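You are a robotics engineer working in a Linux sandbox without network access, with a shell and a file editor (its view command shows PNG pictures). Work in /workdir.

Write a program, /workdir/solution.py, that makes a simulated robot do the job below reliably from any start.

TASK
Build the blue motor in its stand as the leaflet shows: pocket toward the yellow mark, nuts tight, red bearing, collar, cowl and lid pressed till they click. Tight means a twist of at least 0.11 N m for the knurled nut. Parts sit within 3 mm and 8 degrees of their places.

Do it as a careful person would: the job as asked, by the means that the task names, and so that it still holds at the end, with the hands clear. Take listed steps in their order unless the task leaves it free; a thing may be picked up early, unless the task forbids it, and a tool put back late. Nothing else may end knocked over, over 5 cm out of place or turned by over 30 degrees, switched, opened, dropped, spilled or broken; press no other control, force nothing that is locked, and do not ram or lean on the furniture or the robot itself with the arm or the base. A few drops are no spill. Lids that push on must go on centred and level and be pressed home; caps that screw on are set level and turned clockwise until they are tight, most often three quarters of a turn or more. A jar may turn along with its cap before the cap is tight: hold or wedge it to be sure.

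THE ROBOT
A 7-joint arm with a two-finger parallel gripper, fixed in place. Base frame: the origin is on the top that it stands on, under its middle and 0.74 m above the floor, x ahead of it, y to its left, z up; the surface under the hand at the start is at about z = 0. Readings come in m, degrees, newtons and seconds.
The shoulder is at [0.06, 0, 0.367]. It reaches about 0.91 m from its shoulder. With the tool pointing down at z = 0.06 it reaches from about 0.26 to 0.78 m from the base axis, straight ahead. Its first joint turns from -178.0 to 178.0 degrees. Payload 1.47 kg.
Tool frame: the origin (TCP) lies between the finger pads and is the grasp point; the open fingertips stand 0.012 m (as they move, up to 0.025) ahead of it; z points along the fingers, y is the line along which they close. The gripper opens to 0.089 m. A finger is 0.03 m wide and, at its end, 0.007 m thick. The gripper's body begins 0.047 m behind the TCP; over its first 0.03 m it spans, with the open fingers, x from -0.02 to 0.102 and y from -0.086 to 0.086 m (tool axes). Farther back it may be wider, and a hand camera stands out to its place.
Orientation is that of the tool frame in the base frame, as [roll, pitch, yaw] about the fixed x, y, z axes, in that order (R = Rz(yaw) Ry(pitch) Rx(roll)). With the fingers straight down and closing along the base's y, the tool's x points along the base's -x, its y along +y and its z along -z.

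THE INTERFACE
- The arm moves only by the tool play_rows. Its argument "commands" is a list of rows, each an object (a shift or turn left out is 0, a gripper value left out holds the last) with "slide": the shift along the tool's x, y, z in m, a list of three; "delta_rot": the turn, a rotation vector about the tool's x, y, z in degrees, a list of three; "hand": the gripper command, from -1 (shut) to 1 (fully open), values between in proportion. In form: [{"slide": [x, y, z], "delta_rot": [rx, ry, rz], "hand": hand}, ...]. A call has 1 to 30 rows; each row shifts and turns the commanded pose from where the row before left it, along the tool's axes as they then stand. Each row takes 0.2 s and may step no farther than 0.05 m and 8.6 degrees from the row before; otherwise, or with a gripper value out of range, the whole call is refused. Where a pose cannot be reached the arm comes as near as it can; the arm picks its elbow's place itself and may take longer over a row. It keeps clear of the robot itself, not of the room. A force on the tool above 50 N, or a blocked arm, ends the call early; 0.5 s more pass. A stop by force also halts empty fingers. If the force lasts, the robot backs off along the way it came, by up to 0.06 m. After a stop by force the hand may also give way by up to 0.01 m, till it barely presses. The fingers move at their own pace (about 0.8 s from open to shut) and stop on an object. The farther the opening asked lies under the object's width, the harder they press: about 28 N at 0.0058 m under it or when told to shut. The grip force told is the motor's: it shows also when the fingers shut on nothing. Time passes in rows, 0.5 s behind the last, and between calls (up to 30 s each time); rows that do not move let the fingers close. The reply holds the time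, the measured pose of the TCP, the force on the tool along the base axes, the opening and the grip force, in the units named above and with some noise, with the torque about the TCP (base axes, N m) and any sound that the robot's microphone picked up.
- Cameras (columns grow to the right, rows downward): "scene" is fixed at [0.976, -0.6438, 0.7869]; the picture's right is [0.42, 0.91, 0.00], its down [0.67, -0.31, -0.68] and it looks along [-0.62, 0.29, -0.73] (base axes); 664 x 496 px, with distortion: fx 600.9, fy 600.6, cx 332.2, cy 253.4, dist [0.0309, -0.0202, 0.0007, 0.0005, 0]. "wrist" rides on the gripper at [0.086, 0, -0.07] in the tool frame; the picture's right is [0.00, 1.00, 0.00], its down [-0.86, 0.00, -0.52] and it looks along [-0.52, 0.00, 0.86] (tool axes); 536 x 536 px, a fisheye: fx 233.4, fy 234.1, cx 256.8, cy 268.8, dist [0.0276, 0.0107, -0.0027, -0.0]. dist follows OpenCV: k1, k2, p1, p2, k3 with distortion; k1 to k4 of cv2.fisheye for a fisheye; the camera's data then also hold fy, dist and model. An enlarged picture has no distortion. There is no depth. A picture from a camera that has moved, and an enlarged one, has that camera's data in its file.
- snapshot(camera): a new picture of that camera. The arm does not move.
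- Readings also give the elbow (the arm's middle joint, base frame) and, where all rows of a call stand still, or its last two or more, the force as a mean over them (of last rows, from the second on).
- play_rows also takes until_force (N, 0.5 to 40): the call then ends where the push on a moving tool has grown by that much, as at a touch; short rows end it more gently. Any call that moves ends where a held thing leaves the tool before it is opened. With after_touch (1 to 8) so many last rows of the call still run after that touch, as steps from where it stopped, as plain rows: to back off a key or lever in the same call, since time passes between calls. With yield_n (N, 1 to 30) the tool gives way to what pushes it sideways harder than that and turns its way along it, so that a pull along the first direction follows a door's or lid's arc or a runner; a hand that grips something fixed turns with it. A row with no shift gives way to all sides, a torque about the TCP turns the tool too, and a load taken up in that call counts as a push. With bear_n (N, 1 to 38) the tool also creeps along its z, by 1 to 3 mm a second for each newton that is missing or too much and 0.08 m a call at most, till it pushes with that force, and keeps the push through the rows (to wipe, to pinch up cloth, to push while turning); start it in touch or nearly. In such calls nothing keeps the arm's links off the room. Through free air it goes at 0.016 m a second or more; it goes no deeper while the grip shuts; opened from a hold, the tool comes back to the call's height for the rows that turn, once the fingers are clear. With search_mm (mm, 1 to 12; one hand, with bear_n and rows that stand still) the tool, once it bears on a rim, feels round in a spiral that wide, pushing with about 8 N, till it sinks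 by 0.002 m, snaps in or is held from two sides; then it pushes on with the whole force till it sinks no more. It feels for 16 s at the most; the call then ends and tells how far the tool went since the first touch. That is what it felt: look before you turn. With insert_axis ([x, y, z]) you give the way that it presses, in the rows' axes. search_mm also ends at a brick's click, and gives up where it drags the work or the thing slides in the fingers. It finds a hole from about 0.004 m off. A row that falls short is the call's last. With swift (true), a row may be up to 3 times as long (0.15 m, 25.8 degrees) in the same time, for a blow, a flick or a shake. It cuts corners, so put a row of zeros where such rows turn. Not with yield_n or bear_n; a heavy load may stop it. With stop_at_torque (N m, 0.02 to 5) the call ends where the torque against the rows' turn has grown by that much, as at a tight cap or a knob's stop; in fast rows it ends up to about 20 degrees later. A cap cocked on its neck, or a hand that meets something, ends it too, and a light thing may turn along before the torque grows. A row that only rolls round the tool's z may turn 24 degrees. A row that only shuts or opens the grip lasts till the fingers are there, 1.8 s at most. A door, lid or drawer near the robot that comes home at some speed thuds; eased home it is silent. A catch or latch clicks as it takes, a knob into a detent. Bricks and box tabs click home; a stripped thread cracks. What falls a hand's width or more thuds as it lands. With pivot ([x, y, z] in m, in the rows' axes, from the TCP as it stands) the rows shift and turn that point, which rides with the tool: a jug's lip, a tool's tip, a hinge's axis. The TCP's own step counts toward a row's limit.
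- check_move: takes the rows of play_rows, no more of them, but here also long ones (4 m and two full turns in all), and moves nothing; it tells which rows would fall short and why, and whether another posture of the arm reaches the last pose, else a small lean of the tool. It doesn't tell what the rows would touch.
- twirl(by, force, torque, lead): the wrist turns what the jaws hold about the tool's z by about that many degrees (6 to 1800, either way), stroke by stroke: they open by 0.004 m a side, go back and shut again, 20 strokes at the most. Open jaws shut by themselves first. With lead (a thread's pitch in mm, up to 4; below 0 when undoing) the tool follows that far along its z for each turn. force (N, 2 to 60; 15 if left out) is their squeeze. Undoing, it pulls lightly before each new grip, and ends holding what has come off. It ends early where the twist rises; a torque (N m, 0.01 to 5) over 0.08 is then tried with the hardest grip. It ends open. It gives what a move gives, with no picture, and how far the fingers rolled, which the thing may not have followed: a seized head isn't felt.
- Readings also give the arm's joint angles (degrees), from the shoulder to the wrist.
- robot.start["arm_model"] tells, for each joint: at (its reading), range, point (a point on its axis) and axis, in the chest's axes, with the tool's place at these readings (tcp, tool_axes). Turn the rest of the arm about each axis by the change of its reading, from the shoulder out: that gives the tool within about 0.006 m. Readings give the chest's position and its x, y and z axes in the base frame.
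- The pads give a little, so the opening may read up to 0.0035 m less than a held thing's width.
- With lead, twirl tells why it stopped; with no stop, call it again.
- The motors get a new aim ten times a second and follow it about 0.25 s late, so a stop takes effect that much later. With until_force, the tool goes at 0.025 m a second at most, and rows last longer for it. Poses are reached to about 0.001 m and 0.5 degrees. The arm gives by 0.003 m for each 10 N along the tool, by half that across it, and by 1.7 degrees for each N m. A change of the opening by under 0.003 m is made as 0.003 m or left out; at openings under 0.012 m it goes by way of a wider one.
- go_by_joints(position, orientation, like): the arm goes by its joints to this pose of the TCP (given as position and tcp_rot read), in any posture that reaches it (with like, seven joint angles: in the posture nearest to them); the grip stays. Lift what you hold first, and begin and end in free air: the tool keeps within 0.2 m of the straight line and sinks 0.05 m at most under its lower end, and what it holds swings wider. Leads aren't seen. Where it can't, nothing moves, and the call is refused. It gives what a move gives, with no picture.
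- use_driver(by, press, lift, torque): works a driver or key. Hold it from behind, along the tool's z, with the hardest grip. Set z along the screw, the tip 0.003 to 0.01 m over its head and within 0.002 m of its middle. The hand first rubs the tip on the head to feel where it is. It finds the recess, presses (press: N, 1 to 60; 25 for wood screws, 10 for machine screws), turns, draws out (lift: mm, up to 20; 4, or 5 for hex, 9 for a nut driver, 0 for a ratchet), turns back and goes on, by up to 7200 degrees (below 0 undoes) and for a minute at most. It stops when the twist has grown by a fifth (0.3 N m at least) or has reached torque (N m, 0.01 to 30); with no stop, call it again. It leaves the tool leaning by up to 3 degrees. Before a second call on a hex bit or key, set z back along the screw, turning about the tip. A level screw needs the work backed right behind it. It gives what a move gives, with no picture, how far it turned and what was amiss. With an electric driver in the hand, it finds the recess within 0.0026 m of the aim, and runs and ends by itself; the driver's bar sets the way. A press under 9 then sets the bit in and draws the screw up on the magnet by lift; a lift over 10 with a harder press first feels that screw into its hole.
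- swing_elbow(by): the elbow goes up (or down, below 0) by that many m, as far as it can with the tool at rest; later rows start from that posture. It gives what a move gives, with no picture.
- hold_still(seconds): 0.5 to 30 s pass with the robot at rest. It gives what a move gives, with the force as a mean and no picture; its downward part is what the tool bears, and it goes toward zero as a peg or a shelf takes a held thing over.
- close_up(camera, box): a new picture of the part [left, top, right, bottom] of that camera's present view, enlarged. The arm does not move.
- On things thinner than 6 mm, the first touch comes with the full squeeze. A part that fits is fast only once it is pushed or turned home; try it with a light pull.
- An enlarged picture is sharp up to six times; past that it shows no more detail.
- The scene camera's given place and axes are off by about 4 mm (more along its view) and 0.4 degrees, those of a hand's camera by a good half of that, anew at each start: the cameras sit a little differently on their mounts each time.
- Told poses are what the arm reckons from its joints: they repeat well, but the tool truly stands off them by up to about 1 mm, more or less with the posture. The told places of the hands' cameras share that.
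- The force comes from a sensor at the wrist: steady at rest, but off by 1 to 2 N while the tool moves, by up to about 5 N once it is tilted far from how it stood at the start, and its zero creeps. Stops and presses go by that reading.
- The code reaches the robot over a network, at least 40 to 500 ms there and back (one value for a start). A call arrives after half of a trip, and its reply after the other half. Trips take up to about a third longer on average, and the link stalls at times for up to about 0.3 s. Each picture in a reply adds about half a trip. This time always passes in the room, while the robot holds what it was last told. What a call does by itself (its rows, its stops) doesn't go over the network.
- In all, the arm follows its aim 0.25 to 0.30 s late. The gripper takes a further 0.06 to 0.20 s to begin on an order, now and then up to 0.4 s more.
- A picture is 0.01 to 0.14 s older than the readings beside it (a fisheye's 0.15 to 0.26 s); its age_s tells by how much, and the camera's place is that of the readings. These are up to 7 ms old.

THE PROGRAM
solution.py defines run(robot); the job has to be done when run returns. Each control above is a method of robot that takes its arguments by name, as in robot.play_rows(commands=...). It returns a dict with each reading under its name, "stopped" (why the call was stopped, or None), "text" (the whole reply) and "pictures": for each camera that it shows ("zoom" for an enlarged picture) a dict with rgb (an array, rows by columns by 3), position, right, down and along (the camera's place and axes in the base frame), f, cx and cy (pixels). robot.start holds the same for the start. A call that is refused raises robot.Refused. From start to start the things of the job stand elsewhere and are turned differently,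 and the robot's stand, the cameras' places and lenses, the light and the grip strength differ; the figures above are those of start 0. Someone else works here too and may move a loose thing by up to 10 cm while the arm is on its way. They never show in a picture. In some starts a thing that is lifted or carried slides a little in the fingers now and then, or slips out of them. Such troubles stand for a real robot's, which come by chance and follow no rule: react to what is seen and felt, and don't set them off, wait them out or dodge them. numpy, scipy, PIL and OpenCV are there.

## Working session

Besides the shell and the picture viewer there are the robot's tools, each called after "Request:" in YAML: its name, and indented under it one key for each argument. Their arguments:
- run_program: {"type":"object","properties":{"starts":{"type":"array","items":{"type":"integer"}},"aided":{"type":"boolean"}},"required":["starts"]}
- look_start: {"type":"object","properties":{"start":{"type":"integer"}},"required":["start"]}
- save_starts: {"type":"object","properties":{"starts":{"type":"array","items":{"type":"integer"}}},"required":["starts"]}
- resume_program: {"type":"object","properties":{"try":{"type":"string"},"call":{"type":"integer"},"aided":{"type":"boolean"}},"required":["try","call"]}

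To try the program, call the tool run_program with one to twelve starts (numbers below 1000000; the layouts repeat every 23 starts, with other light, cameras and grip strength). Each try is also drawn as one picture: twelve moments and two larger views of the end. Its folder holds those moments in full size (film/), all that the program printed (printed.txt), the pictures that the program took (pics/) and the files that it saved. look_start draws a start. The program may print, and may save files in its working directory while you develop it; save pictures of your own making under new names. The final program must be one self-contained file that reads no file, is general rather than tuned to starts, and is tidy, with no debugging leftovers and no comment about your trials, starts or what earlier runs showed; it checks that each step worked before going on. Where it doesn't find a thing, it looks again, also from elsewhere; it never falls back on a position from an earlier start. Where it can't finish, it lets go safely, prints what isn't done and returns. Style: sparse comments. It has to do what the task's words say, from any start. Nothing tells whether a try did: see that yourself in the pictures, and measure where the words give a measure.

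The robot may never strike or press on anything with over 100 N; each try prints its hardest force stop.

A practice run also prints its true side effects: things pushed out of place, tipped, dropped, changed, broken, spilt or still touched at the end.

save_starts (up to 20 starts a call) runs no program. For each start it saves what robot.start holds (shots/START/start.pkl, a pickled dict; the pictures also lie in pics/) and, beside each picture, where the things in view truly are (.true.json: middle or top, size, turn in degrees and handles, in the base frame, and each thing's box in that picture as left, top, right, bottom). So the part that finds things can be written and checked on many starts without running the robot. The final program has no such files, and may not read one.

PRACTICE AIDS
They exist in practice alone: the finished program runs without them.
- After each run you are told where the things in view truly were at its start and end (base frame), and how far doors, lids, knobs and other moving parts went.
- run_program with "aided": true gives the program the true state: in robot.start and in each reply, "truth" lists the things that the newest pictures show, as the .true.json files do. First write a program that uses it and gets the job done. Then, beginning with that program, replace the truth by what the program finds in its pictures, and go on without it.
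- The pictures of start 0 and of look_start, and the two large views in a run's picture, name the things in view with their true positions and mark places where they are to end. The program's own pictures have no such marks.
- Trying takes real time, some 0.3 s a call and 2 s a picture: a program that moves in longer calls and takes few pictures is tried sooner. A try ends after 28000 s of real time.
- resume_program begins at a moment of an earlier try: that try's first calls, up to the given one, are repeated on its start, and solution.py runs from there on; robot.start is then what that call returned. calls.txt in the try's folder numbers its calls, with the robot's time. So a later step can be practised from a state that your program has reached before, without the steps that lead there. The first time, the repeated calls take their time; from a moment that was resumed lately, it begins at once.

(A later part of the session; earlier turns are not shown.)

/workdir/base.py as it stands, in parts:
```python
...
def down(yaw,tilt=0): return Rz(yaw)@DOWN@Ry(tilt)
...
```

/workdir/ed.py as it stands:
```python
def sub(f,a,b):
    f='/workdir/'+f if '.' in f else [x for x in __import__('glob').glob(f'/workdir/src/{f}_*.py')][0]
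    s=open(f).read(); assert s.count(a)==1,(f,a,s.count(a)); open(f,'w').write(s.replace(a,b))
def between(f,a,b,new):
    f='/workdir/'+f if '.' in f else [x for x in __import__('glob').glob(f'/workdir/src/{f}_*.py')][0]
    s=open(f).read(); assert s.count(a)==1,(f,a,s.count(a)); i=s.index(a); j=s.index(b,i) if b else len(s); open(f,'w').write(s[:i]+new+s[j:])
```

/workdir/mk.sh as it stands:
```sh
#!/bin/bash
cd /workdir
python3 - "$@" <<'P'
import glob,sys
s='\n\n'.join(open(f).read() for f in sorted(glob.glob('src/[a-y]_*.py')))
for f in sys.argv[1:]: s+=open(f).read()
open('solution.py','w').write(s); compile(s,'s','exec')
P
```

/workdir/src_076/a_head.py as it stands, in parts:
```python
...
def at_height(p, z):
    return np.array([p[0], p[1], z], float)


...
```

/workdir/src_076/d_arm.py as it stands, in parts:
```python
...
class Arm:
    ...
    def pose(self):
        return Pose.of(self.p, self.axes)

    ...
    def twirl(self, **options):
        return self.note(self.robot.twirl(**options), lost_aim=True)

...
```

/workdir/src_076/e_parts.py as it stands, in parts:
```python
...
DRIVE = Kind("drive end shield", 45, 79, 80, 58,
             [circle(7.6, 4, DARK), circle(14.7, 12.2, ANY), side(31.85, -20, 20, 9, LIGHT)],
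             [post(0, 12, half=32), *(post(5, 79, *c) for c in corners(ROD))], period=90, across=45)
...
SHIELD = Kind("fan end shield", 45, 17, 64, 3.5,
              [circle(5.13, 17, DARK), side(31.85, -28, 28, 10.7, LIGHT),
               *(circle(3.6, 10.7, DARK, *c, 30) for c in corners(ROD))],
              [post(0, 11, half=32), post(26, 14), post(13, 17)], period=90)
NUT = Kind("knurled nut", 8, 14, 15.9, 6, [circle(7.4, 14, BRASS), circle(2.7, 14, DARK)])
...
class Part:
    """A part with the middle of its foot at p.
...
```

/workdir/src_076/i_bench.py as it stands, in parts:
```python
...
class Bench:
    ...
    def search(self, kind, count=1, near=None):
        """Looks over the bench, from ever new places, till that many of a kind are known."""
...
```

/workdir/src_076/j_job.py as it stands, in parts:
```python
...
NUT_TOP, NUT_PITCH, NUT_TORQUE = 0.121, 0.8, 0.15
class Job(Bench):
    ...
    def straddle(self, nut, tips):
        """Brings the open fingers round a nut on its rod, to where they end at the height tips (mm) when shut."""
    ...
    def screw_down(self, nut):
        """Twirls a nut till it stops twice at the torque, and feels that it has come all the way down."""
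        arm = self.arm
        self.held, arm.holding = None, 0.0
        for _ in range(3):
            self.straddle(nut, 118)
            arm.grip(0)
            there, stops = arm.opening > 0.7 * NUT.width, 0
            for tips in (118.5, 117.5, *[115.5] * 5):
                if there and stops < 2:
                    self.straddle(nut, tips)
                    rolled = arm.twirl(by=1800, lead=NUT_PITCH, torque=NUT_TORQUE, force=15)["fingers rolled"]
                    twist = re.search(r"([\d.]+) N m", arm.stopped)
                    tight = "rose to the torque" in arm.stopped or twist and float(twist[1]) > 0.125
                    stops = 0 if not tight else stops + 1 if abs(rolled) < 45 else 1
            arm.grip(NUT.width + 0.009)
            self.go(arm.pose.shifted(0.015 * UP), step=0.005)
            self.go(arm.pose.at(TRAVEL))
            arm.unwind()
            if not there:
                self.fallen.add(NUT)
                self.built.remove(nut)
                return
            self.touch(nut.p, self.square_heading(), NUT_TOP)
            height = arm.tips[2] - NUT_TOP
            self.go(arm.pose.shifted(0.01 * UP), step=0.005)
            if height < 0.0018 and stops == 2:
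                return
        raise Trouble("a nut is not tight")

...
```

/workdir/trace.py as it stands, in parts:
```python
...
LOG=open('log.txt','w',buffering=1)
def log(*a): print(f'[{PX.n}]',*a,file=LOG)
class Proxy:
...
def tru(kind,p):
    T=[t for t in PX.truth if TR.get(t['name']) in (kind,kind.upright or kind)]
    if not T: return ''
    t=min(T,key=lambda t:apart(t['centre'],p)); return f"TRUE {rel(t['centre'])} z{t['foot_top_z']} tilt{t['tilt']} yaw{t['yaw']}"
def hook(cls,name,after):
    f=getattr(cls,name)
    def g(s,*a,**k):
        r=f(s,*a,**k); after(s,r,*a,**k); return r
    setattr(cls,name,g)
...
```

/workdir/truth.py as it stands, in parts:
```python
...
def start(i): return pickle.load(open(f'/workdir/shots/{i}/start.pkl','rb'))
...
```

```bash
cd /workdir && ls runs/076_start1052 && wc -l runs/076_start1052/calls.txt && tail -150 runs/076_start1052/calls.txt | cut -c1-220
```

```text
calls.txt
film
film.png
pics
printed.txt
solution.py
626 runs/076_start1052/calls.txt
477 816.0 s hold_still
478 816.1 s close_up
479 817.0 s play_rows
480 817.8 s play_rows
481 818.6 s play_rows
482 820.6 s play_rows
483 821.4 s play_rows
484 824.8 s play_rows
485 826.3 s play_rows
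486 827.1 s play_rows
487 828.3 s play_rows
488 829.3 s play_rows
489 830.1 s play_rows
490 891.2 s twirl
491 892.0 s play_rows
492 893.0 s play_rows
493 962.5 s twirl
494 963.4 s play_rows
495 964.2 s play_rows
496 965.0 s play_rows
497 965.8 s play_rows
498 966.6 s play_rows
499 1001.5 s twirl
500 1002.3 s play_rows
501 1003.1 s play_rows
502 1062.1 s twirl
503 1062.9 s play_rows
504 1063.7 s play_rows
505 1117.3 s twirl
506 1118.2 s play_rows
507 1119.0 s play_rows
508 1144.9 s twirl
509 1145.7 s play_rows
510 1146.5 s play_rows
511 1172.5 s twirl
512 1173.4 s play_rows
513 1174.8 s play_rows
514 1175.8 s play_rows
515 1176.9 s play_rows
516 1177.7 s play_rows
517 1178.5 s play_rows
518 1179.3 s play_rows
519 1180.2 s play_rows
520 1181.4 s play_rows
521 1182.4 s play_rows
522 1183.2 s play_rows
523 1184.0 s play_rows
524 1184.8 s play_rows
525 1185.7 s play_rows
526 1187.3 s play_rows
527 1188.1 s play_rows
528 1188.9 s play_rows
529 1191.9 s play_rows
530 1193.1 s play_rows
531 1194.3 s play_rows
532 1195.6 s play_rows
533 1196.8 s play_rows
534 1197.8 s play_rows
535 1198.6 s play_rows
536 1201.0 s twirl
537 1202.2 s play_rows
538 1203.0 s play_rows
539 1228.5 s twirl
540 1229.3 s play_rows
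541 1230.1 s play_rows
542 1230.9 s play_rows
543 1231.8 s play_rows
544 1232.6 s play_rows
545 1248.5 s twirl
546 1249.3 s play_rows
547 1250.2 s play_rows
548 1275.7 s twirl
549 1276.5 s play_rows
550 1277.3 s play_rows
551 1302.8 s twirl
552 1303.6 s play_rows
553 1304.4 s play_rows
554 1330.6 s twirl
555 1331.5 s play_rows
556 1332.3 s play_rows
557 1333.1 s play_rows
558 1333.9 s play_rows
559 1368.9 s twirl
560 1369.8 s play_rows
561 1371.2 s play_rows
562 1372.8 s play_rows
563 1373.6 s play_rows
564 1374.4 s play_rows
565 1375.2 s play_rows
566 1376.0 s play_rows
567 1376.9 s play_rows
568 1378.1 s play_rows
569 1379.1 s play_rows
570 1379.9 s play_rows
571 1380.7 s play_rows
572 1381.5 s play_rows
573 1382.3 s play_rows
574 1383.9 s play_rows
575 1384.8 s play_rows
576 1385.5 s play_rows
577 1386.4 s play_rows
578 1389.4 s play_rows
579 1390.6 s play_rows
580 1391.8 s play_rows
581 1393.0 s play_rows
582 1394.4 s play_rows
583 1395.7 s play_rows
584 1396.5 s play_rows
585 1397.3 s play_rows
586 1398.2 s play_rows
587 1399.0 s play_rows
588 1401.4 s twirl
589 1402.6 s play_rows
590 1403.4 s play_rows
591 1429.6 s twirl
592 1430.4 s play_rows
593 1431.2 s play_rows
594 1458.5 s twirl
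595 1459.3 s play_rows
596 1460.1 s play_rows
597 1475.6 s twirl
598 1476.4 s play_rows
599 1477.2 s play_rows
600 1505.1 s twirl
601 1505.9 s play_rows
602 1506.7 s play_rows
603 1507.7 s play_rows
604 1508.5 s play_rows
605 1535.2 s twirl
606 1536.0 s play_rows
607 1537.6 s play_rows
608 1553.5 s twirl
609 1554.3 s play_rows
610 1555.7 s play_rows
611 1556.5 s play_rows
612 1557.3 s play_rows
613 1558.2 s play_rows
614 1559.0 s play_rows
615 1559.8 s play_rows
616 1560.6 s play_rows
617 1561.8 s play_rows
618 1562.8 s play_rows
619 1563.7 s play_rows
620 1564.5 s play_rows
621 1565.3 s play_rows
622 1566.1 s play_rows
623 1567.7 s play_rows
624 1570.7 s play_rows
625 1572.0 s play_rows
626 1573.6 s play_rows
```

```bash
cd /workdir && cat trace.py | head -80; cat audit.py; cat mkx.py; cat exp15.py
```

```text
# ---- development tracing (not part of the final program)
import pickle,time,traceback
np.set_printoptions(precision=1,suppress=True,linewidth=200)
TR={'drive end shield':DRIVE,'blue motor stator':STATOR,'cage rotor':ROTOR,'bearing spacer':SPACER,'green sealed bearing':GREEN_BEARING,'fan end shield':SHIELD,'cooling fan':FAN,'little yellow capacitor':CAPACITOR,'red sealed bearing':RED_BEARING,'knurled nut':NUT,'fan collar':COLLAR,'blue fan cowl':COWL,'pocket lid':LID}
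LOG=open('log.txt','w',buffering=1)
def log(*a): print(f'[{PX.n}]',*a,file=LOG)
class Proxy:
    def __init__(s,r): s.r=r; s.n=0; s.start=r.start; s.Refused=r.Refused; s.last=r.start; s.truth=[]
    def __getattr__(s,k):
        f=getattr(s.r,k)
        def g(**a):
            s.n+=1; s.last=r=f(**a)
            if r.get('truth') and k in('close_up','snapshot'): s.truth=r['truth']
            if k in('twirl',) or (r.get('stopped') or 'heard' in r['text'] or 'short' in r['text'] or 'out of reach' in r['text']): log('   *',k,{x:y for x,y in a.items() if x!='commands'},extra(r))
            return r
        return g
def extra(r):
    return ' | '.join(l for l in r['text'].split('\n') if not l.startswith(('time','position','tcp_rot','ft_force','moment','grip_','joint','elbow','chest','truth')))[:300]
def rel(p): return (np.array(p)-JOB.stand)@turn('z',JOB.yaw)*1000 if hasattr(JOB,'stand') else np.array(p)*1000
def tru(kind,p):
    T=[t for t in PX.truth if TR.get(t['name']) in (kind,kind.upright or kind)]
    if not T: return ''
    t=min(T,key=lambda t:apart(t['centre'],p)); return f"TRUE {rel(t['centre'])} z{t['foot_top_z']} tilt{t['tilt']} yaw{t['yaw']}"
def hook(cls,name,after):
    f=getattr(cls,name)
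    def g(s,*a,**k):
        r=f(s,*a,**k); after(s,r,*a,**k); return r
    setattr(cls,name,g)
def where(): return ('foot',rel(JOB.foot)) if JOB.held else ('tips',rel(JOB.arm.tips))
hook(Bench,'survey',lambda s,r:log('survey',s.stand*1000,'%.1f'%s.yaw,'mount',s.eye.mount.ravel()*1000,s.eye.bias.ravel()*1000,'gain',s.eye.gain.round(2).tolist(),' '.join('%s:%.2f'%(p.kind.name[:5],p.sure) for p in s.loose)) or pickle.dump((s.stand,s.yaw,(s.eye.mount,s.eye.bias),s.eye.gain,s.fixed.leaflet,s.fixed.leaflet_yaw),open('cal.pkl','wb')))
hook(Bench,'sweep',lambda s,r,m,*a:log('sweep',rel(m)))
hook(Bench,'measure',lambda s,r,p:log('measure' if r else 'measure MISS',p.kind.name+(' UPTURNED' if p.kind in ON_ITS_SIDE else ' LYING %.0f'%p.yaw*bool(p.kind.upright))+(' LEAN %.0f'%np.hypot(*p.lean) if p.lean else ''),rel(p.p),'%.2f'%p.sure,tru(p.kind,p.p),'extra:',[(x.kind.name[:5],round(float(x.sure),2),rel(x.p).round()[:2].tolist()) for x in s.loose if x.sure and s.wanted(x.kind) and x not in s.known(x.kind)]))
hook(Bench,'lift',lambda s,r,p,g,v=None:log('lift' if r else 'lift FAIL',p.kind.name,rel(p.p),'cost %.1f tilt %d'%(g.cost,g.pose.tilt),'roll %.0f w %.1f'%(g.pose.roll,s.arm.opening*1000),s.held and s.held.foot*1000,'' if r else str(p.misses[-1][1])+tru(p.kind,p.p)))
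hook(Bench,'set_down',lambda s,r,*a,**k:log('set_down',rel(s.loose[-1].p)))
hook(Arm,'bear',lambda s,r,f,t,**k:log('  bear',f,*k,*where(),'w %.1f'%(s.opening*1000),r.get('mean force','')))
hook(Arm,'twirl',lambda s,r,**k:log('  screw',rel(s.tips),r.get('fingers rolled'),r['stopped']))
hook(Job,'in_hand',lambda s,r:log('  in hand',s.held.kind.name[:5],'d',r[0]*1000,'q %.2f'%r[1],rel(s.foot),'w %.1f'%(s.arm.opening*1000),tru(s.held.kind,s.foot)))
hook(Job,'locate',lambda s,r,k,p,b:log('  locate',k.name,rel(r[0].p),'yaw %.1f q %.2f'%(wrap(r[0].yaw-s.yaw),r[0].sure),tru(k,p)))
hook(Job,'finish',lambda s,r,k:log('DONE' if k in s.built else 'NOT THERE',k.kind.name,'t %.0f'%s.arm.reply['time'],'shaft',rel(s.shaft) if hasattr(s,'shaft') else ''))
_so=Bench.start_over
def so(s,t):
    if t is None: return
    k=s.held and s.held.kind; p=s.held and s.foot
    log('TROUBLE',repr(t),k and k.name,s.held and rel(p)); _so(s,t); log('after',k and tru(k,p))
Bench.start_over=so
_init=Job.__init__
def init(s,robot):
    global JOB
    JOB=s; _init(s,robot)
Job.__init__=init
_run=run
def run(robot):
    global PX
    PX=Proxy(robot); t=time.time(); c=time.process_time()
    try: _run(PX)
    except Exception: traceback.print_exc(file=LOG); print(traceback.format_exc()[-400:])
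    print('built',len(JOB.built),'calls',PX.n,'real %.0f cpu %.0f'%(time.time()-t,time.process_time()-c))
_build=Job.build
def build(s):
    try: _build(s)
    except Exception: traceback.print_exc(file=LOG); raise
Job.build=build
hook(Bench,'detour',lambda s,r,g,room:log('  via',rel(s.arm.p)[:2],rel(r.p)[:2],rel(g.p)[:2]))
JL=open('joints.txt','w',buffering=1)
_note=Arm.note
def note(s,r,**k):
    p=np.array(r['position']); P=Pose.of(p,Rotation.from_euler("xyz",r["tcp_rot"],degrees=True).as_matrix()); az=azimuth(p)
    print(PX.n,'r %.2f az %.0f z %.2f roll %.0f tilt %.0f'%(apart(p,SHOULDER),az,p[2],P.roll,P.tilt),np.round(r['joint angles']).astype(int).tolist(),'out %.2f'%np.cross(toward(az),np.array(r['elbow'])-SHOULDER)[2],'wall %.3f'%(rel(np.array(r['elbow']))[1]/1000 if 'JOB' in globals() and hasattr(JOB,'stand') else 0),file=JL)
    return _note(s,r,**k)
Arm.note=note
hook(Arm,'go_by_joints',lambda s,r,g:log('go_by_joints',np.round(s.reply['joint angles'])))
hook(Bench,'look_on_stand',lambda s,r,k:log('on stand',k.name,[(rel(p.p),round(p.sure,2),p.lean) for p in s.known(k)],tru(k,s.stand)))
hook(Job,'feels',lambda s,r,p:log('feels',p.kind.name,r))
import glob,re,sys
for f in sorted(glob.glob(f'runs/{int(sys.argv[1]):03d}_start*/log.txt')):
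    L=open(f).read().split('\n'); seg=[]; out=[]
    for l in L:
        seg.append(l)
        m=re.search(r'DONE (.*?) t ',l)
        if m:
            t='\n'.join(seg); seg=[]
            if m[1] in('red bearing','collar','cowl','lid'):
                c=re.findall(r"'bear_n': (\d+).*heard:.*(?:snap|click)",t); out.append(m[1][:3]+':'+('/'.join(c) or 'NONE'))
            if m[1]=='knurled nut':
                s=re.findall(r'screw \[[^\]]*\] (\S+) (.*)',t); last=s[-1]
                tw=re.search(r'([\d.]+) N m',last[1]); out.append('n%d:%s'%(len(s),tw[1] if tw else 'T' if 'rose' in last[1] else '??'))
    T='\n'.join(L)
    print(f[9:-8],' '.join(out),'| slips',[x[:5]+'@'+z.split()[-1] for x,z in re.findall(r"Slipped\('a part.*?\) (.*?) \[([^\]]*)\]",T)],'blocked',T.count('Blocked('),'fail',T.count('lift FAIL'),'miss',T.count('MISS'),'search',T.count('search_mm yield')+T.count('bear 8 search_mm'),'notthere',T.count('NOT THERE'))
"""mkx.py RUN START exp.py : solution = src + trace + restored calibration + experiment(job)"""
import sys,pickle,subprocess,numpy as np
r,s,f=sys.argv[1:4]
stand,yaw,(mount,bias),gain,lp,ly=pickle.load(open(f'runs/{int(r):03d}_start{s}/cal.pkl','rb'))
A=lambda x:'np.array(%r)'%np.array(x).tolist()
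open('v/_x.py','w').write(f'''
def restore(robot,built=()):
    job=Job(robot); job.stand,job.yaw={A(stand)},{float(yaw)}; e=job.eye; e.mount,e.bias,e.gain={A(mount)},{A(bias)},{A(gain)}
    job.fixed=Room(np.vstack([ROBOT_SOLIDS,Part(STAND,job.stand,job.yaw).solids]),{A(lp)},{float(ly)})
    job.frame=Part(DRIVE,job.stand,job.yaw); job.shaft=job.stand; job.pocket=job.stand-0.0495*toward(job.yaw+90)
    for k in built: job.built.append(Part(k,job.place_of(k),job.yaw))
    return job
'''+open(f).read()+'''
def run(robot):
    global PX
    PX=Proxy(robot)
    if 'wrist' not in robot.start.get('pictures',{}): PX.start=dict(robot.start,pictures=robot.snapshot(camera='wrist')['pictures']); PX.n+=1
    try: experiment(PX)
    except Exception: traceback.print_exc(file=LOG); print(traceback.format_exc()[-600:])
''')
subprocess.run(['./mk.sh','trace.py','v/_x.py'])
def experiment(robot):
    job=restore(robot,BUILT); job.go(job.arm.pose.at(0.3)); job.fallen|=set(FALLEN)
    job.persist(job.survey)
    for kind in TODO:
        job.persist(job.put_in,kind); job.persist(job.finish,job.built[-1])
    job.withdraw()
```

```bash
cd /workdir && cat > v/x20.py <<'E'

def run(robot):
    global PX
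    PX=Proxy(robot)
    if 'wrist' not in robot.start.get('pictures',{}): PX.start=dict(robot.start,pictures=robot.snapshot(camera='wrist')['pictures']); PX.n+=1
    job=Job(PX); job.stand=np.array([0.301,0.335,0]); job.yaw=44.0; job.frame=Part(DRIVE,job.stand,job.yaw)
    a=job.arm; nut=Part(NUT,at_height(a.p,0.1117)); job.built.append(nut)
    log('start',a.p*1000,a.pose.heading,a.reply['joint angles'])
    hook(Arm,'twirl',lambda s,r,**k:log('     ',r['joint angles'],r['ft_force'],r['moment'],r['grip_width'],r['tcp_rot']))
    try: job.screw_down(nut); print('tight')
    except Exception: traceback.print_exc(file=LOG); print(traceback.format_exc()[-200:])
E
./mk.sh trace.py v/x20.py; cat lg.sh
```

```text
#!/bin/bash
# lg.sh run start [pattern]
grep -E "${3:-.}" runs/$(printf %03d $1)_start$2/log.txt | grep -v "swing_elbow\|twirl\|changed by as much" | sed 's/; the commanded.*//; s/ extra: \[\]//; s/  */ /g' | cut -c1-${W:-170}
```

Request:
resume_program:
  try: "076_start1052"
  call: 489

```text
start 1052: the program ran to its end; ended at 1027 s after 35 calls; force stops 0; side effects: none; picture: runs/077_start1052/film.png
truly, at the start (base frame, m): drive end shield middle [0.29, 0.065, 0.04], turned -32.0 degrees; blue motor stator middle [0.29, 0.204, 0.025], turned 124.0 degrees; cage rotor middle [0.45, 0.343, 0.064], turned -3.0 degrees; bearing spacer middle [0.196, 0.428, 0.004], turned -107.0 degrees; green sealed bearing middle [0.291, 0.468, 0.004], turned 88.0 degrees; fan end shield middle [0.505, 0.58, 0.009], turned 7.0 degrees; cooling fan middle [0.686, 0.522, 0.006], turned -75.0 degrees; little yellow capacitor middle [0.117, 0.245, 0.022], turned 126.0 degrees; red sealed bearing middle [0.197, 0.253, 0.004], turned -92.0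 degrees; knurled nut middle [0.27, 0.418, 0.007], turned 73.0 degrees; knurled nut middle [0.456, 0.258, 0.007], turned 27.0 degrees; knurled nut middle [0.487, 0.411, 0.007], turned -6.0 degrees; knurled nut middle [0.472, 0.498, 0.007], turned -171.0 degrees; fan collar middle [0.337, 0.152, 0.004], turned -54.0 degrees; blue fan cowl middle [0.605, 0.482, 0.018], turned -23.0 degrees; pocket lid middle [0.116, 0.4, 0.009], turned 78.0 degrees
truly, at the end (base frame, m): drive end shield middle [0.301, 0.335, 0.08], turned 45.0 degrees; blue motor stator middle [0.312, 0.324, 0.074], turned 44.0 degrees; cage rotor middle [0.301, 0.335, 0.074], turned 0.0 degrees; fan end shield middle [0.301, 0.336, 0.105], turned -46.0 degrees; cooling fan middle [0.686, 0.522, 0.006], turned -75.0 degrees; little yellow capacitor middle [0.117, 0.245, 0.022], turned 126.0 degrees; knurled nut middle [0.301, 0.373, 0.114], turned 7.0 degrees; knurled nut middle [0.3, 0.298, 0.114], turned 21.0 degrees; knurled nut middle [0.487, 0.411, 0.007], turned -6.0 degrees; knurled nut middle [0.472, 0.498, 0.007], turned -171.0 degrees; fan collar middle [0.337, 0.152, 0.004], turned -54.0 degrees; blue fan cowl middle [0.605, 0.482, 0.018], turned -23.0 degrees; pocket lid middle [0.116, 0.4, 0.009], turned 78.0 degrees; rotor rest middle [0.371, 0.491, 0.024], turned 45.0 degrees; leaflet middle [-0.006, 0.509, 0.133], turned 43.0 degrees
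tight
```

```bash
cd /workdir && cut -c1-420 runs/077_start1052/log.txt
```

```text
[1] start [301.  298.3 141.7] 44.799650934504044 [31.5, 5.3, 19.1, 147.1, -3.9, 27.8, 9.1]
[9]    * twirl {'by': 1800, 'lead': 0.8, 'torque': 0.15, 'force': 15} mean force: [-0.17, 0.27, -0.14] | fingers rolled: 1050.0 | strokes: 7
[9]   screw [-25.2 -25.2 115.5] 1050.0 None
[9]       [37.7, 5.2, 13.4, 147.4, -4.1, 27.0, 160.9] [-0.2, 0.2, -0.2] [-0.02, -0.04, -0.02] 0.0248 [-179.2, 0.3, -106.2]
[12]    * twirl {'by': 1800, 'lead': 0.8, 'torque': 0.15, 'force': 15} mean force: [0.29, 0.54, -0.03] | fingers rolled: 1070.0 | strokes: 7
[12]   screw [-25.8 -25.1 115. ] 1070.0 None
[12]       [36.3, 5.1, 14.5, 147.9, -2.1, 26.3, 149.1] [0.0, 0.4, 0.1] [-0.06, -0.01, -0.01] 0.0248 [-179.8, 1.0, -96.5]
[15]    * twirl {'by': 1800, 'lead': 0.8, 'torque': 0.15, 'force': 15} mean force: [0.08, 0.12, 0.02] | fingers rolled: 48.0 | strokes: 2 | stopped: the twist at the wrist rose to the torque asked for
[15]   screw [-25.8 -24.9 115.9] 48.0 the twist at the wrist rose to the torque asked for
[15]       [22.3, 6.2, 28.3, 146.3, -6.5, 28.9, -31.5] [0.1, 0.0, 0.0] [-0.01, 0.01, -0.01] 0.0248 [-179.8, 0.6, 87.7]
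[18]    * twirl {'by': 1800, 'lead': 0.8, 'torque': 0.15, 'force': 15} mean force: [0.17, 0.11, 0.06] | fingers rolled: 1.0 | strokes: 2 | stopped: the twist at the wrist rose to the torque asked for
[18]   screw [-26.1 -25.1 115.1] 1.0 the twist at the wrist rose to the torque asked for
[18]       [23.2, 6.0, 27.3, 147.0, -5.4, 27.9, -19.3] [0.2, 0.1, 0.0] [-0.02, 0.01, -0.01] 0.0248 [-179.8, 0.0, 74.4]
[34]   bear 4 yield_n tips [-25.1 -26.8 120.5] w 0.0 [-0.5, -0.55, 2.67]
```

View /workdir/runs/076_start1052/film.png

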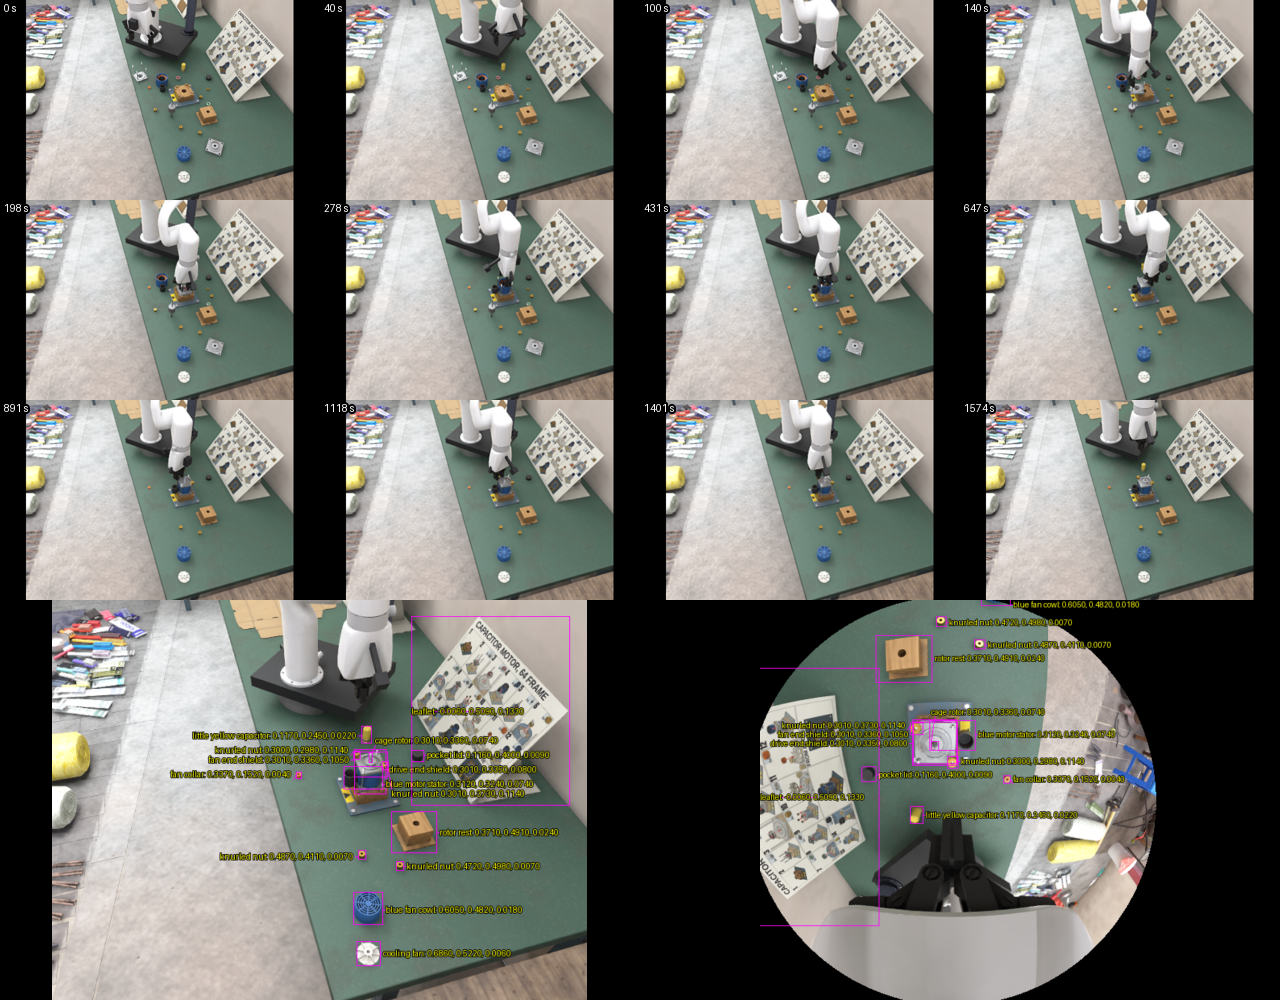

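```bash
cd /workdir && cat > v/x21.py <<'E'

def run(robot):
    global PX
    print(robot.start['text'][:900])
    PX=Proxy(robot)
    if 'wrist' not in robot.start.get('pictures',{}): PX.start=dict(robot.start,pictures=robot.snapshot(camera='wrist')['pictures']); PX.n+=1
    job=Job(PX); job.stand=np.array([0.301,0.335,0]); job.yaw=44.0; job.frame=Part(DRIVE,job.stand,job.yaw)
    a=job.arm; nut=Part(NUT,np.array([0.301,0.2983,0.1117])); job.built.append(nut)
    log('start',a.p*1000,a.pose.heading,a.reply['joint angles'])
    hook(Arm,'twirl',lambda s,r,**k:log('     ',r['time'],r['joint angles'],r['ft_force'],r['moment'],r['grip_width'],r['tcp_rot']))
    for _ in range(4):
        job.straddle(nut,115.5); a.twirl(by=1800, lead=NUT_PITCH, torque=NUT_TORQUE, force=15)
E
./mk.sh trace.py v/x21.py
```

```text
(no output)
```

Request:
resume_program:
  try: "076_start1052"
  call: 505

```text
start 1052: the program ran to its end; ended at 1196 s after 17 calls; force stops 0; side effects: none; picture: runs/078_start1052/film.png
truly, at the start (base frame, m): drive end shield middle [0.29, 0.065, 0.04], turned -32.0 degrees; blue motor stator middle [0.29, 0.204, 0.025], turned 124.0 degrees; cage rotor middle [0.45, 0.343, 0.064], turned -3.0 degrees; bearing spacer middle [0.196, 0.428, 0.004], turned -107.0 degrees; green sealed bearing middle [0.291, 0.468, 0.004], turned 88.0 degrees; fan end shield middle [0.505, 0.58, 0.009], turned 7.0 degrees; cooling fan middle [0.686, 0.522, 0.006], turned -75.0 degrees; little yellow capacitor middle [0.117, 0.245, 0.022], turned 126.0 degrees; red sealed bearing middle [0.197, 0.253, 0.004], turned -92.0 degrees; knurled nut middle [0.27, 0.418, 0.007], turned 73.0 degrees; knurled nut middle [0.456, 0.258, 0.007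], turned 27.0 degrees; knurled nut middle [0.487, 0.411, 0.007], turned -6.0 degrees; knurled nut middle [0.472, 0.498, 0.007], turned -171.0 degrees; fan collar middle [0.337, 0.152, 0.004], turned -54.0 degrees; blue fan cowl middle [0.605, 0.482, 0.018], turned -23.0 degrees; pocket lid middle [0.116, 0.4, 0.009], turned 78.0 degrees
truly, at the end (base frame, m): drive end shield middle [0.301, 0.335, 0.08], turned 44.0 degrees; blue motor stator middle [0.312, 0.324, 0.074], turned 43.0 degrees; cage rotor middle [0.301, 0.336, 0.074], turned 0.0 degrees; fan end shield middle [0.301, 0.336, 0.105], turned -47.0 degrees; cooling fan middle [0.686, 0.522, 0.006], turned -75.0 degrees; little yellow capacitor middle [0.117, 0.245, 0.022], turned 126.0 degrees; knurled nut middle [0.301, 0.373, 0.114], turned 7.0 degrees; knurled nut middle [0.3, 0.298, 0.114], turned -38.0 degrees; knurled nut middle [0.487, 0.411, 0.007], turned -6.0 degrees; knurled nut middle [0.472, 0.498, 0.007], turned -171.0 degrees; fan collar middle [0.337, 0.152, 0.004], turned -54.0 degrees; blue fan cowl middle [0.605, 0.482, 0.018], turned -23.0 degrees; pocket lid middle [0.116, 0.4, 0.009], turned 78.0 degrees; rotor rest middle [0.371, 0.491, 0.024], turned 45.0 degrees; leaflet middle [-0.006, 0.509, 0.133], turned 43.0 degrees
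time: 1117.3
position: [0.2992, 0.3001, 0.1392]
tcp_rot: [-179.9, 0.1, 67.8]
ft_force: [0.1, 0.4, 0.2]
mean force: [0.27, 0.34, 0.25]
moment: [-0.06, 0.0, -0.01]
grip_width: 0.0248
grip_force: 0.1
joint angles: [23.7, 6.3, 26.9, 146.7, -6.0, 27.9, -12.0]
elbow: [0.1231, 0.053, 0.6529]
chest position: [0.0001, 0.0, 0.367]
chest axes: [[1.0, 0.0, 0.0], [0.0, 1.0, 0.0], [0.0, 0.0, 1.0]]
fingers rolled: 314.0
strokes: 8
stopped: the twist at the wrist rose to the torque asked for
```

```bash
cd /workdir && cut -c1-420 runs/078_start1052/log.txt
```

```text
[1] start [299.2 300.1 139.2] 67.79982546698619 [23.7, 6.3, 26.9, 146.7, -6.0, 27.9, -12.0]
[7]    * twirl {'by': 1800, 'lead': 0.8, 'torque': 0.15, 'force': 15} mean force: [0.43, 0.38, 0.2] | fingers rolled: 1.0 | strokes: 2 | stopped: the twist at the wrist rose to the torque asked for
[7]   screw [-26.3 -25.4 115.3] 1.0 the twist at the wrist rose to the torque asked for
[7]       1133.0 [23.9, 5.7, 26.6, 147.3, -5.7, 27.4, -8.8] [0.4, 0.3, 0.2] [-0.04, 0.03, 0.0] 0.0248 [179.9, -0.3, 64.2]
[10]    * twirl {'by': 1800, 'lead': 0.8, 'torque': 0.15, 'force': 15} mean force: [0.25, 0.37, 0.11] | fingers rolled: 169.0 | strokes: 4 | stopped: the twist at the wrist rose to the torque asked for
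[10]   screw [-25.3 -24.  115. ] 169.0 the twist at the wrist rose to the torque asked for
[10]       1161.1 [24.1, 6.2, 26.6, 146.6, -6.4, 28.2, -7.9] [0.2, 0.4, 0.1] [-0.05, 0.02, -0.01] 0.0248 [179.8, 0.2, 64.2]
[14]    * twirl {'by': 1800, 'lead': 0.8, 'torque': 0.15, 'force': 15} mean force: [0.06, 0.22, -0.08] | fingers rolled: 53.0 | strokes: 2 | stopped: the twist at the wrist rose to the torque asked for
[14]   screw [-25.8 -24.3 115.8] 53.0 the twist at the wrist rose to the torque asked for
[14]       1179.6 [24.3, 5.8, 26.3, 146.9, -5.4, 28.0, -3.3] [0.1, 0.2, -0.1] [-0.02, 0.0, -0.01] 0.0248 [-180.0, 0.0, 58.6]
[17]    * twirl {'by': 1800, 'lead': 0.8, 'torque': 0.15, 'force': 15} mean force: [-0.04, 0.35, -0.14] | fingers rolled: 41.0 | strokes: 2 | stopped: the twist at the wrist rose to the torque asked for
[17]   screw [-25.6 -24.5 115.7] 41.0 the twist at the wrist rose to the torque asked for
[17]       1195.9 [23.2, 6.0, 27.4, 146.9, -6.0, 27.9, -17.7] [-0.1, 0.4, -0.1] [-0.06, -0.04, 0.0] 0.0244 [179.9, 0.0, 73.5]
```

```bash
cd /workdir && cat > v/x21.py <<'E'

def run(robot):
    global PX
    print(robot.start['text'][-120:].replace('\n',' | '))
    PX=Proxy(robot)
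    if 'wrist' not in robot.start.get('pictures',{}): PX.start=dict(robot.start,pictures=robot.snapshot(camera='wrist')['pictures']); PX.n+=1
    job=Job(PX); job.stand=np.array([0.301,0.335,0]); job.yaw=44.0; job.frame=Part(DRIVE,job.stand,job.yaw)
    a=job.arm; nut=Part(NUT,np.array([0.301,0.2983,0.1117])); job.built.append(nut)
    def show():
        PX.snapshot(camera='wrist'); log('   TRUTH',tru(NUT,nut.p),tru(SHIELD,nut.p))
    show()
    for _ in range(8):
        job.straddle(nut,115.5); a.twirl(by=1800, lead=NUT_PITCH, torque=NUT_TORQUE, force=15); show()
E
./mk.sh trace.py v/x21.py
```

```text
(no output)
```

Request:
resume_program:
  try: "076_start1052"
  call: 493
  aided: true

```text
start 1052: the program ran to its end; ended at 1173 s after 40 calls; force stops 0; side effects: none; picture: runs/079_start1052/film.png
truly, at the start (base frame, m): drive end shield middle [0.29, 0.065, 0.04], turned -32.0 degrees; blue motor stator middle [0.29, 0.204, 0.025], turned 124.0 degrees; cage rotor middle [0.45, 0.343, 0.064], turned -3.0 degrees; bearing spacer middle [0.196, 0.428, 0.004], turned -107.0 degrees; green sealed bearing middle [0.291, 0.468, 0.004], turned 88.0 degrees; fan end shield middle [0.505, 0.58, 0.009], turned 7.0 degrees; cooling fan middle [0.686, 0.522, 0.006], turned -75.0 degrees; little yellow capacitor middle [0.117, 0.245, 0.022], turned 126.0 degrees; red sealed bearing middle [0.197, 0.253, 0.004], turned -92.0 degrees; knurled nut middle [0.27, 0.418, 0.007], turned 73.0 degrees; knurled nut middle [0.456, 0.258, 0.007], turned 27.0 degrees; knurled nut middle [0.487, 0.411, 0.007], turned -6.0 degrees; knurled nut middle [0.472, 0.498, 0.007], turned -171.0 degrees; fan collar middle [0.337, 0.152, 0.004],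 turned -54.0 degrees; blue fan cowl middle [0.605, 0.482, 0.018], turned -23.0 degrees; pocket lid middle [0.116, 0.4, 0.009], turned 78.0 degrees
truly, at the end (base frame, m): drive end shield middle [0.3, 0.336, 0.08], turned 45.0 degrees; blue motor stator middle [0.312, 0.324, 0.074], turned 44.0 degrees; cage rotor middle [0.301, 0.336, 0.074], turned 0.0 degrees; fan end shield middle [0.301, 0.336, 0.105], turned -46.0 degrees; cooling fan middle [0.686, 0.522, 0.006], turned -75.0 degrees; little yellow capacitor middle [0.117, 0.245, 0.022], turned 126.0 degrees; knurled nut middle [0.301, 0.373, 0.114], turned 7.0 degrees; knurled nut middle [0.3, 0.298, 0.114], turned -37.0 degrees; knurled nut middle [0.487, 0.411, 0.007], turned -6.0 degrees; knurled nut middle [0.472, 0.498, 0.007], turned -171.0 degrees; fan collar middle [0.337, 0.152, 0.004], turned -54.0 degrees; blue fan cowl middle [0.605, 0.482, 0.018], turned -23.0 degrees; pocket lid middle [0.116, 0.4, 0.009], turned 78.0 degrees; rotor rest middle [0.371, 0.491, 0.024], turned 45.0 degrees; leaflet middle [-0.006, 0.509, 0.133], turned 43.0 degrees
: [0.0001, 0.0, 0.367] | chest axes: [[1.0, 0.0, 0.0], [0.0, 1.0, 0.0], [0.0, 0.0, 1.0]] | fingers rolled: 1080.0 | strokes: 7
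```

```bash
cd /workdir && grep -v screw runs/079_start1052/log.txt | cut -c1-260 | sed "s/{'by.*15}//"
```

```text
[2]    TRUTH TRUE [-26.4 -25.9 114. ] z[0.107, 0.121] tilt0 yaw62.0 TRUE [  0.7   0.7 105. ] z[0.096, 0.114] tilt0 yaw-46.0
[8]    * twirl  mean force: [0.1, 0.08, 0.03] | fingers rolled: 172.0 | strokes: 4 | stopped: the twist at the wrist rose to the torque asked for
[9]    TRUTH TRUE [-26.4 -25.9 114. ] z[0.107, 0.121] tilt0 yaw-29.0 TRUE [  0.7   0.7 105. ] z[0.096, 0.113] tilt0 yaw-47.0
[12]    * twirl  mean force: [0.09, 0.3, -0.01] | fingers rolled: 1.0 | strokes: 2 | stopped: the twist at the wrist rose to the torque asked for
[13]    TRUTH TRUE [-25.7 -26.6 114. ] z[0.107, 0.121] tilt0 yaw-28.0 TRUE [  0.7   0.7 105. ] z[0.096, 0.113] tilt0 yaw-46.0
[19]    * twirl  mean force: [-0.14, 0.27, 0.02] | fingers rolled: 52.0 | strokes: 2 | stopped: the twist at the wrist rose to the torque asked for
[20]    TRUTH TRUE [-25.7 -26.6 114. ] z[0.107, 0.121] tilt0 yaw-29.0 TRUE [  0.7   0.7 105. ] z[0.096, 0.113] tilt0 yaw-46.0
[23]    * twirl  mean force: [0.16, 0.18, 0.15] | fingers rolled: 1.0 | strokes: 2 | stopped: the twist at the wrist rose to the torque asked for
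[24]    TRUTH TRUE [-25.7 -26.6 114. ] z[0.107, 0.121] tilt0 yaw-30.0 TRUE [  0.7   0.7 105. ] z[0.096, 0.113] tilt0 yaw-46.0
[27]    * twirl  mean force: [-0.06, 0.29, 0.16] | fingers rolled: 172.0 | strokes: 4 | stopped: the twist at the wrist rose to the torque asked for
[28]    TRUTH TRUE [-25.7 -26.6 114. ] z[0.107, 0.121] tilt0 yaw-31.0 TRUE [  0.7   0.7 105. ] z[0.096, 0.113] tilt0 yaw-46.0
[31]    * twirl  mean force: [0.13, 0.53, 0.26] | fingers rolled: 173.0 | strokes: 4 | stopped: the twist at the wrist rose to the torque asked for
[32]    TRUTH TRUE [-26.4 -25.9 114. ] z[0.107, 0.121] tilt0 yaw-34.0 TRUE [  0.7   0.7 105. ] z[0.096, 0.113] tilt0 yaw-47.0
[35]    * twirl  mean force: [0.02, 0.32, 0.17] | fingers rolled: 1.0 | strokes: 2 | stopped: the twist at the wrist rose to the torque asked for
[36]    TRUTH TRUE [-25.7 -26.6 114. ] z[0.107, 0.121] tilt0 yaw-33.0 TRUE [  0.7   0.7 105. ] z[0.096, 0.113] tilt0 yaw-46.0
[39]    * twirl  mean force: [0.02, 0.64, -0.06] | fingers rolled: 343.0 | strokes: 8 | stopped: the twist at the wrist rose to the torque asked for
[40]    TRUTH TRUE [-26.4 -25.9 114. ] z[0.107, 0.121] tilt0 yaw-37.0 TRUE [  0.7   0.7 105. ] z[0.096, 0.113] tilt0 yaw-46.0
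```

```bash
cd /workdir && cat > v/n1.py <<'E'
import glob,re,collections
C=collections.Counter(); odd=[]
for f in sorted(glob.glob('runs/0[4-7]*_start*/log.txt')):
    seg=[]
    for l in open(f):
        m=re.search(r'screw \[([^\]]*)\] (\S+) (.*)',l)
        if m:
            r=float(m[2]) if m[2]!='None' else 0; s=m[3]
            tw=re.search(r'([\d.]+) N m',s)
            c='-' if s.strip() in('None','') else 'T' if 'rose to the torque' in s else ('t' if float(tw[1])>0.125 else 'w') if tw else '?'
            seg.append((c,int(r),s[:150]))
        if 'DONE knurled' in l or 'NOT THERE knurled' in l:
            key=''.join(c+('0' if abs(r)<45 else '1' if abs(r)<400 else '2') if c!='-' else '-' for c,r,_ in seg)
            C[key]+=1
            if re.search(r'[Tt]\d.*(-|[Tt]2)',key) or '?' in key or 'w' in key: odd.append((f[5:-8],[(c,r) for c,r,_ in seg],{s for c,_,s in seg if c in'?w'}))
            seg=[]
print(sum(C.values())); print(C.most_common(45))
for o in odd[:25]: print(o)
print(len(odd))
E
python3 v/n1.py | cut -c1-900; cat runs/077_start1052/calls.txt | tail -3
```

```text
557
[('--T1T0', 216), ('-T2T0', 110), ('--T0T0', 97), ('--T1T1T0', 40), ('-T2T1T0', 30), ('-t2T0', 19), ('--T0T1T0', 15), ('--t1T0', 9), ('', 4), ('-t2T1T0', 3), ('--T2T0', 2), ('-T2T1T1T0', 2), ('--T1T1T1T0', 2), ('--T1T1T1T1T1T0T0', 1), ('-T2T1T2T0', 1), ('-T2T1T1T1T1T0', 1), ('--T2T1T1T0', 1), ('---t2T0', 1), ('--T0T1T2T0', 1), ('----?1?0?0', 1), ('--T1-T0T0', 1)]
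('044_start210', [('-', 1140), ('T', 996), ('T', 62), ('T', 604), ('T', 42)], set())
('058_start622', [('-', 1100), ('-', 1080), ('T', 38), ('T', 213), ('T', 523), ('T', 1)], set())
('058_start631', [('-', 1100), ('-', 890), ('-', 900), ('-', 900), ('?', 180), ('?', 0), ('?', 0)], {'the grip shut on nothing', 'the jaws are shut, and hold nothing'})
('070_start1026', [('-', 1120), ('-', 900), ('T', 120), ('-', 441), ('T', 1), ('T', 1)], set())
4
522 1023.0 s play_rows
523 1026.1 s play_rows
524 1027.3 s play_rows
```

```bash
cd /workdir && cat > v/e1.py <<'E'
from ed import *
sub('j','''"""Twirls a nut till it stops twice at the torque, and feels that it has come all the way down."""''',
'''"""Twirls a nut till it keeps stopping at the torque, and feels that it has come all the way down.

        The fingers may slide on a tight nut before the stop is felt; a stop that comes at once counts double.
        """''')
sub('j','if there and stops < 2:','if there and stops < 3:')
sub('j','stops = 0 if not tight else stops + 1 if abs(rolled) < 45 else 1','stops = stops + 1 + (stops > 0 and abs(rolled) < 45) if tight else 0')
sub('j','if height < 0.0018 and stops == 2:','if height < 0.0018 and stops >= 3:')
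E
PYTHONPATH=. python3 v/e1.py && diff -r src src_076; cat > v/x20.py <<'E'

def run(robot):
    global PX
    PX=Proxy(robot)
    if 'wrist' not in robot.start.get('pictures',{}): PX.start=dict(robot.start,pictures=robot.snapshot(camera='wrist')['pictures']); PX.n+=1
    job=Job(PX); job.stand=np.array([0.301,0.335,0]); job.yaw=44.0; job.frame=Part(DRIVE,job.stand,job.yaw)
    a=job.arm; nut=Part(NUT,np.array([0.301,0.2983,0.1117])); job.built.append(nut)
    def show(*_,**__):
        PX.snapshot(camera='wrist'); log('   TRUTH',tru(NUT,nut.p))
    show(); hook(Arm,'twirl',show)
    try: job.screw_down(nut); print('tight')
    except Exception: traceback.print_exc(file=LOG); print(traceback.format_exc()[-200:])
E
./mk.sh trace.py v/x20.py
```

```text
diff -r src/j_job.py src_076/j_job.py
233,236c233
<         """Twirls a nut till it keeps stopping at the torque, and feels that it has come all the way down.
< 
<         The fingers may slide on a tight nut before the stop is felt; a stop that comes at once counts double.
<         """
---
>         """Twirls a nut till it stops twice at the torque, and feels that it has come all the way down."""
244c241
<                 if there and stops < 3:
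---
>                 if there and stops < 2:
249c246
<                     stops = stops + 1 + (stops > 0 and abs(rolled) < 45) if tight else 0
---
>                     stops = 0 if not tight else stops + 1 if abs(rolled) < 45 else 1
261c258
<             if height < 0.0018 and stops >= 3:
---
>             if height < 0.0018 and stops == 2:
```

Request:
resume_program:
  try: "076_start1052"
  call: 493
  aided: true

```text
start 1052: the program ran to its end; ended at 1041 s after 39 calls; force stops 0; side effects: none; picture: runs/080_start1052/film.png
truly, at the start (base frame, m): drive end shield middle [0.29, 0.065, 0.04], turned -32.0 degrees; blue motor stator middle [0.29, 0.204, 0.025], turned 124.0 degrees; cage rotor middle [0.45, 0.343, 0.064], turned -3.0 degrees; bearing spacer middle [0.196, 0.428, 0.004], turned -107.0 degrees; green sealed bearing middle [0.291, 0.468, 0.004], turned 88.0 degrees; fan end shield middle [0.505, 0.58, 0.009], turned 7.0 degrees; cooling fan middle [0.686, 0.522, 0.006], turned -75.0 degrees; little yellow capacitor middle [0.117, 0.245, 0.022], turned 126.0 degrees; red sealed bearing middle [0.197, 0.253, 0.004], turned -92.0 degrees; knurled nut middle [0.27, 0.418, 0.007], turned 73.0 degrees; knurled nut middle [0.456, 0.258, 0.007], turned 27.0 degrees; knurled nut middle [0.487, 0.411, 0.007], turned -6.0 degrees; knurled nut middle [0.472, 0.498, 0.007], turned -171.0 degrees; fan collar middle [0.337, 0.152, 0.004], turned -54.0 degrees; blue fan cowl middle [0.605, 0.482, 0.018], turned -23.0 degrees; pocket lid middle [0.116, 0.4, 0.009], turned 78.0 degrees
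truly, at the end (base frame, m): drive end shield middle [0.301, 0.335, 0.08], turned 45.0 degrees; blue motor stator middle [0.312, 0.323, 0.074], turned 44.0 degrees; cage rotor middle [0.301, 0.335, 0.074], turned 0.0 degrees; fan end shield middle [0.301, 0.336, 0.105], turned -46.0 degrees; cooling fan middle [0.686, 0.522, 0.006], turned -75.0 degrees; little yellow capacitor middle [0.117, 0.245, 0.022], turned 126.0 degrees; knurled nut middle [0.301, 0.373, 0.114], turned 7.0 degrees; knurled nut middle [0.301, 0.298, 0.114], turned -28.0 degrees; knurled nut middle [0.487, 0.411, 0.007], turned -6.0 degrees; knurled nut middle [0.472, 0.498, 0.007], turned -171.0 degrees; fan collar middle [0.337, 0.152, 0.004], turned -54.0 degrees; blue fan cowl middle [0.605, 0.482, 0.018], turned -23.0 degrees; pocket lid middle [0.116, 0.4, 0.009], turned 78.0 degrees; rotor rest middle [0.371, 0.491, 0.024], turned 45.0 degrees; leaflet middle [-0.006, 0.509, 0.133], turned 43.0 degrees
tight
```

Request:
resume_program:
  try: "077_start1052"
  call: 524
  aided: true

```text
start 1052: the program ran to its end; ended at 1113 s after 38 calls; force stops 0; side effects: none; picture: runs/081_start1052/film.png
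truly, at the start (base frame, m): drive end shield middle [0.29, 0.065, 0.04], turned -32.0 degrees; blue motor stator middle [0.29, 0.204, 0.025], turned 124.0 degrees; cage rotor middle [0.45, 0.343, 0.064], turned -3.0 degrees; bearing spacer middle [0.196, 0.428, 0.004], turned -107.0 degrees; green sealed bearing middle [0.291, 0.468, 0.004], turned 88.0 degrees; fan end shield middle [0.505, 0.58, 0.009], turned 7.0 degrees; cooling fan middle [0.686, 0.522, 0.006], turned -75.0 degrees; little yellow capacitor middle [0.117, 0.245, 0.022], turned 126.0 degrees; red sealed bearing middle [0.197, 0.253, 0.004], turned -92.0 degrees; knurled nut middle [0.27, 0.418, 0.007], turned 73.0 degrees; knurled nut middle [0.456, 0.258, 0.007], turned 27.0 degrees; knurled nut middle [0.487, 0.411, 0.007], turned -6.0 degrees; knurled nut middle [0.472, 0.498, 0.007], turned -171.0 degrees; fan collar middle [0.337, 0.152, 0.004], turned -54.0 degrees; blue fan cowl middle [0.605, 0.482, 0.018], turned -23.0 degrees; pocket lid middle [0.116, 0.4, 0.009], turned 78.0 degrees
truly, at the end (base frame, m): drive end shield middle [0.301, 0.336, 0.08], turned 46.0 degrees; blue motor stator middle [0.312, 0.324, 0.074], turned 45.0 degrees; cage rotor middle [0.301, 0.336, 0.074], turned 1.0 degrees; fan end shield middle [0.301, 0.336, 0.105], turned -45.0 degrees; cooling fan middle [0.686, 0.522, 0.006], turned -75.0 degrees; little yellow capacitor middle [0.117, 0.245, 0.022], turned 126.0 degrees; knurled nut middle [0.3, 0.373, 0.114], turned 8.0 degrees; knurled nut middle [0.301, 0.298, 0.114], turned 17.0 degrees; knurled nut middle [0.487, 0.411, 0.007], turned -6.0 degrees; knurled nut middle [0.472, 0.498, 0.007], turned -171.0 degrees; fan collar middle [0.337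, 0.152, 0.004], turned -54.0 degrees; blue fan cowl middle [0.605, 0.482, 0.018], turned -23.0 degrees; pocket lid middle [0.116, 0.4, 0.009], turned 78.0 degrees; rotor rest middle [0.371, 0.491, 0.024], turned 45.0 degrees; leaflet middle [-0.006, 0.509, 0.133], turned 43.0 degrees
tight
```

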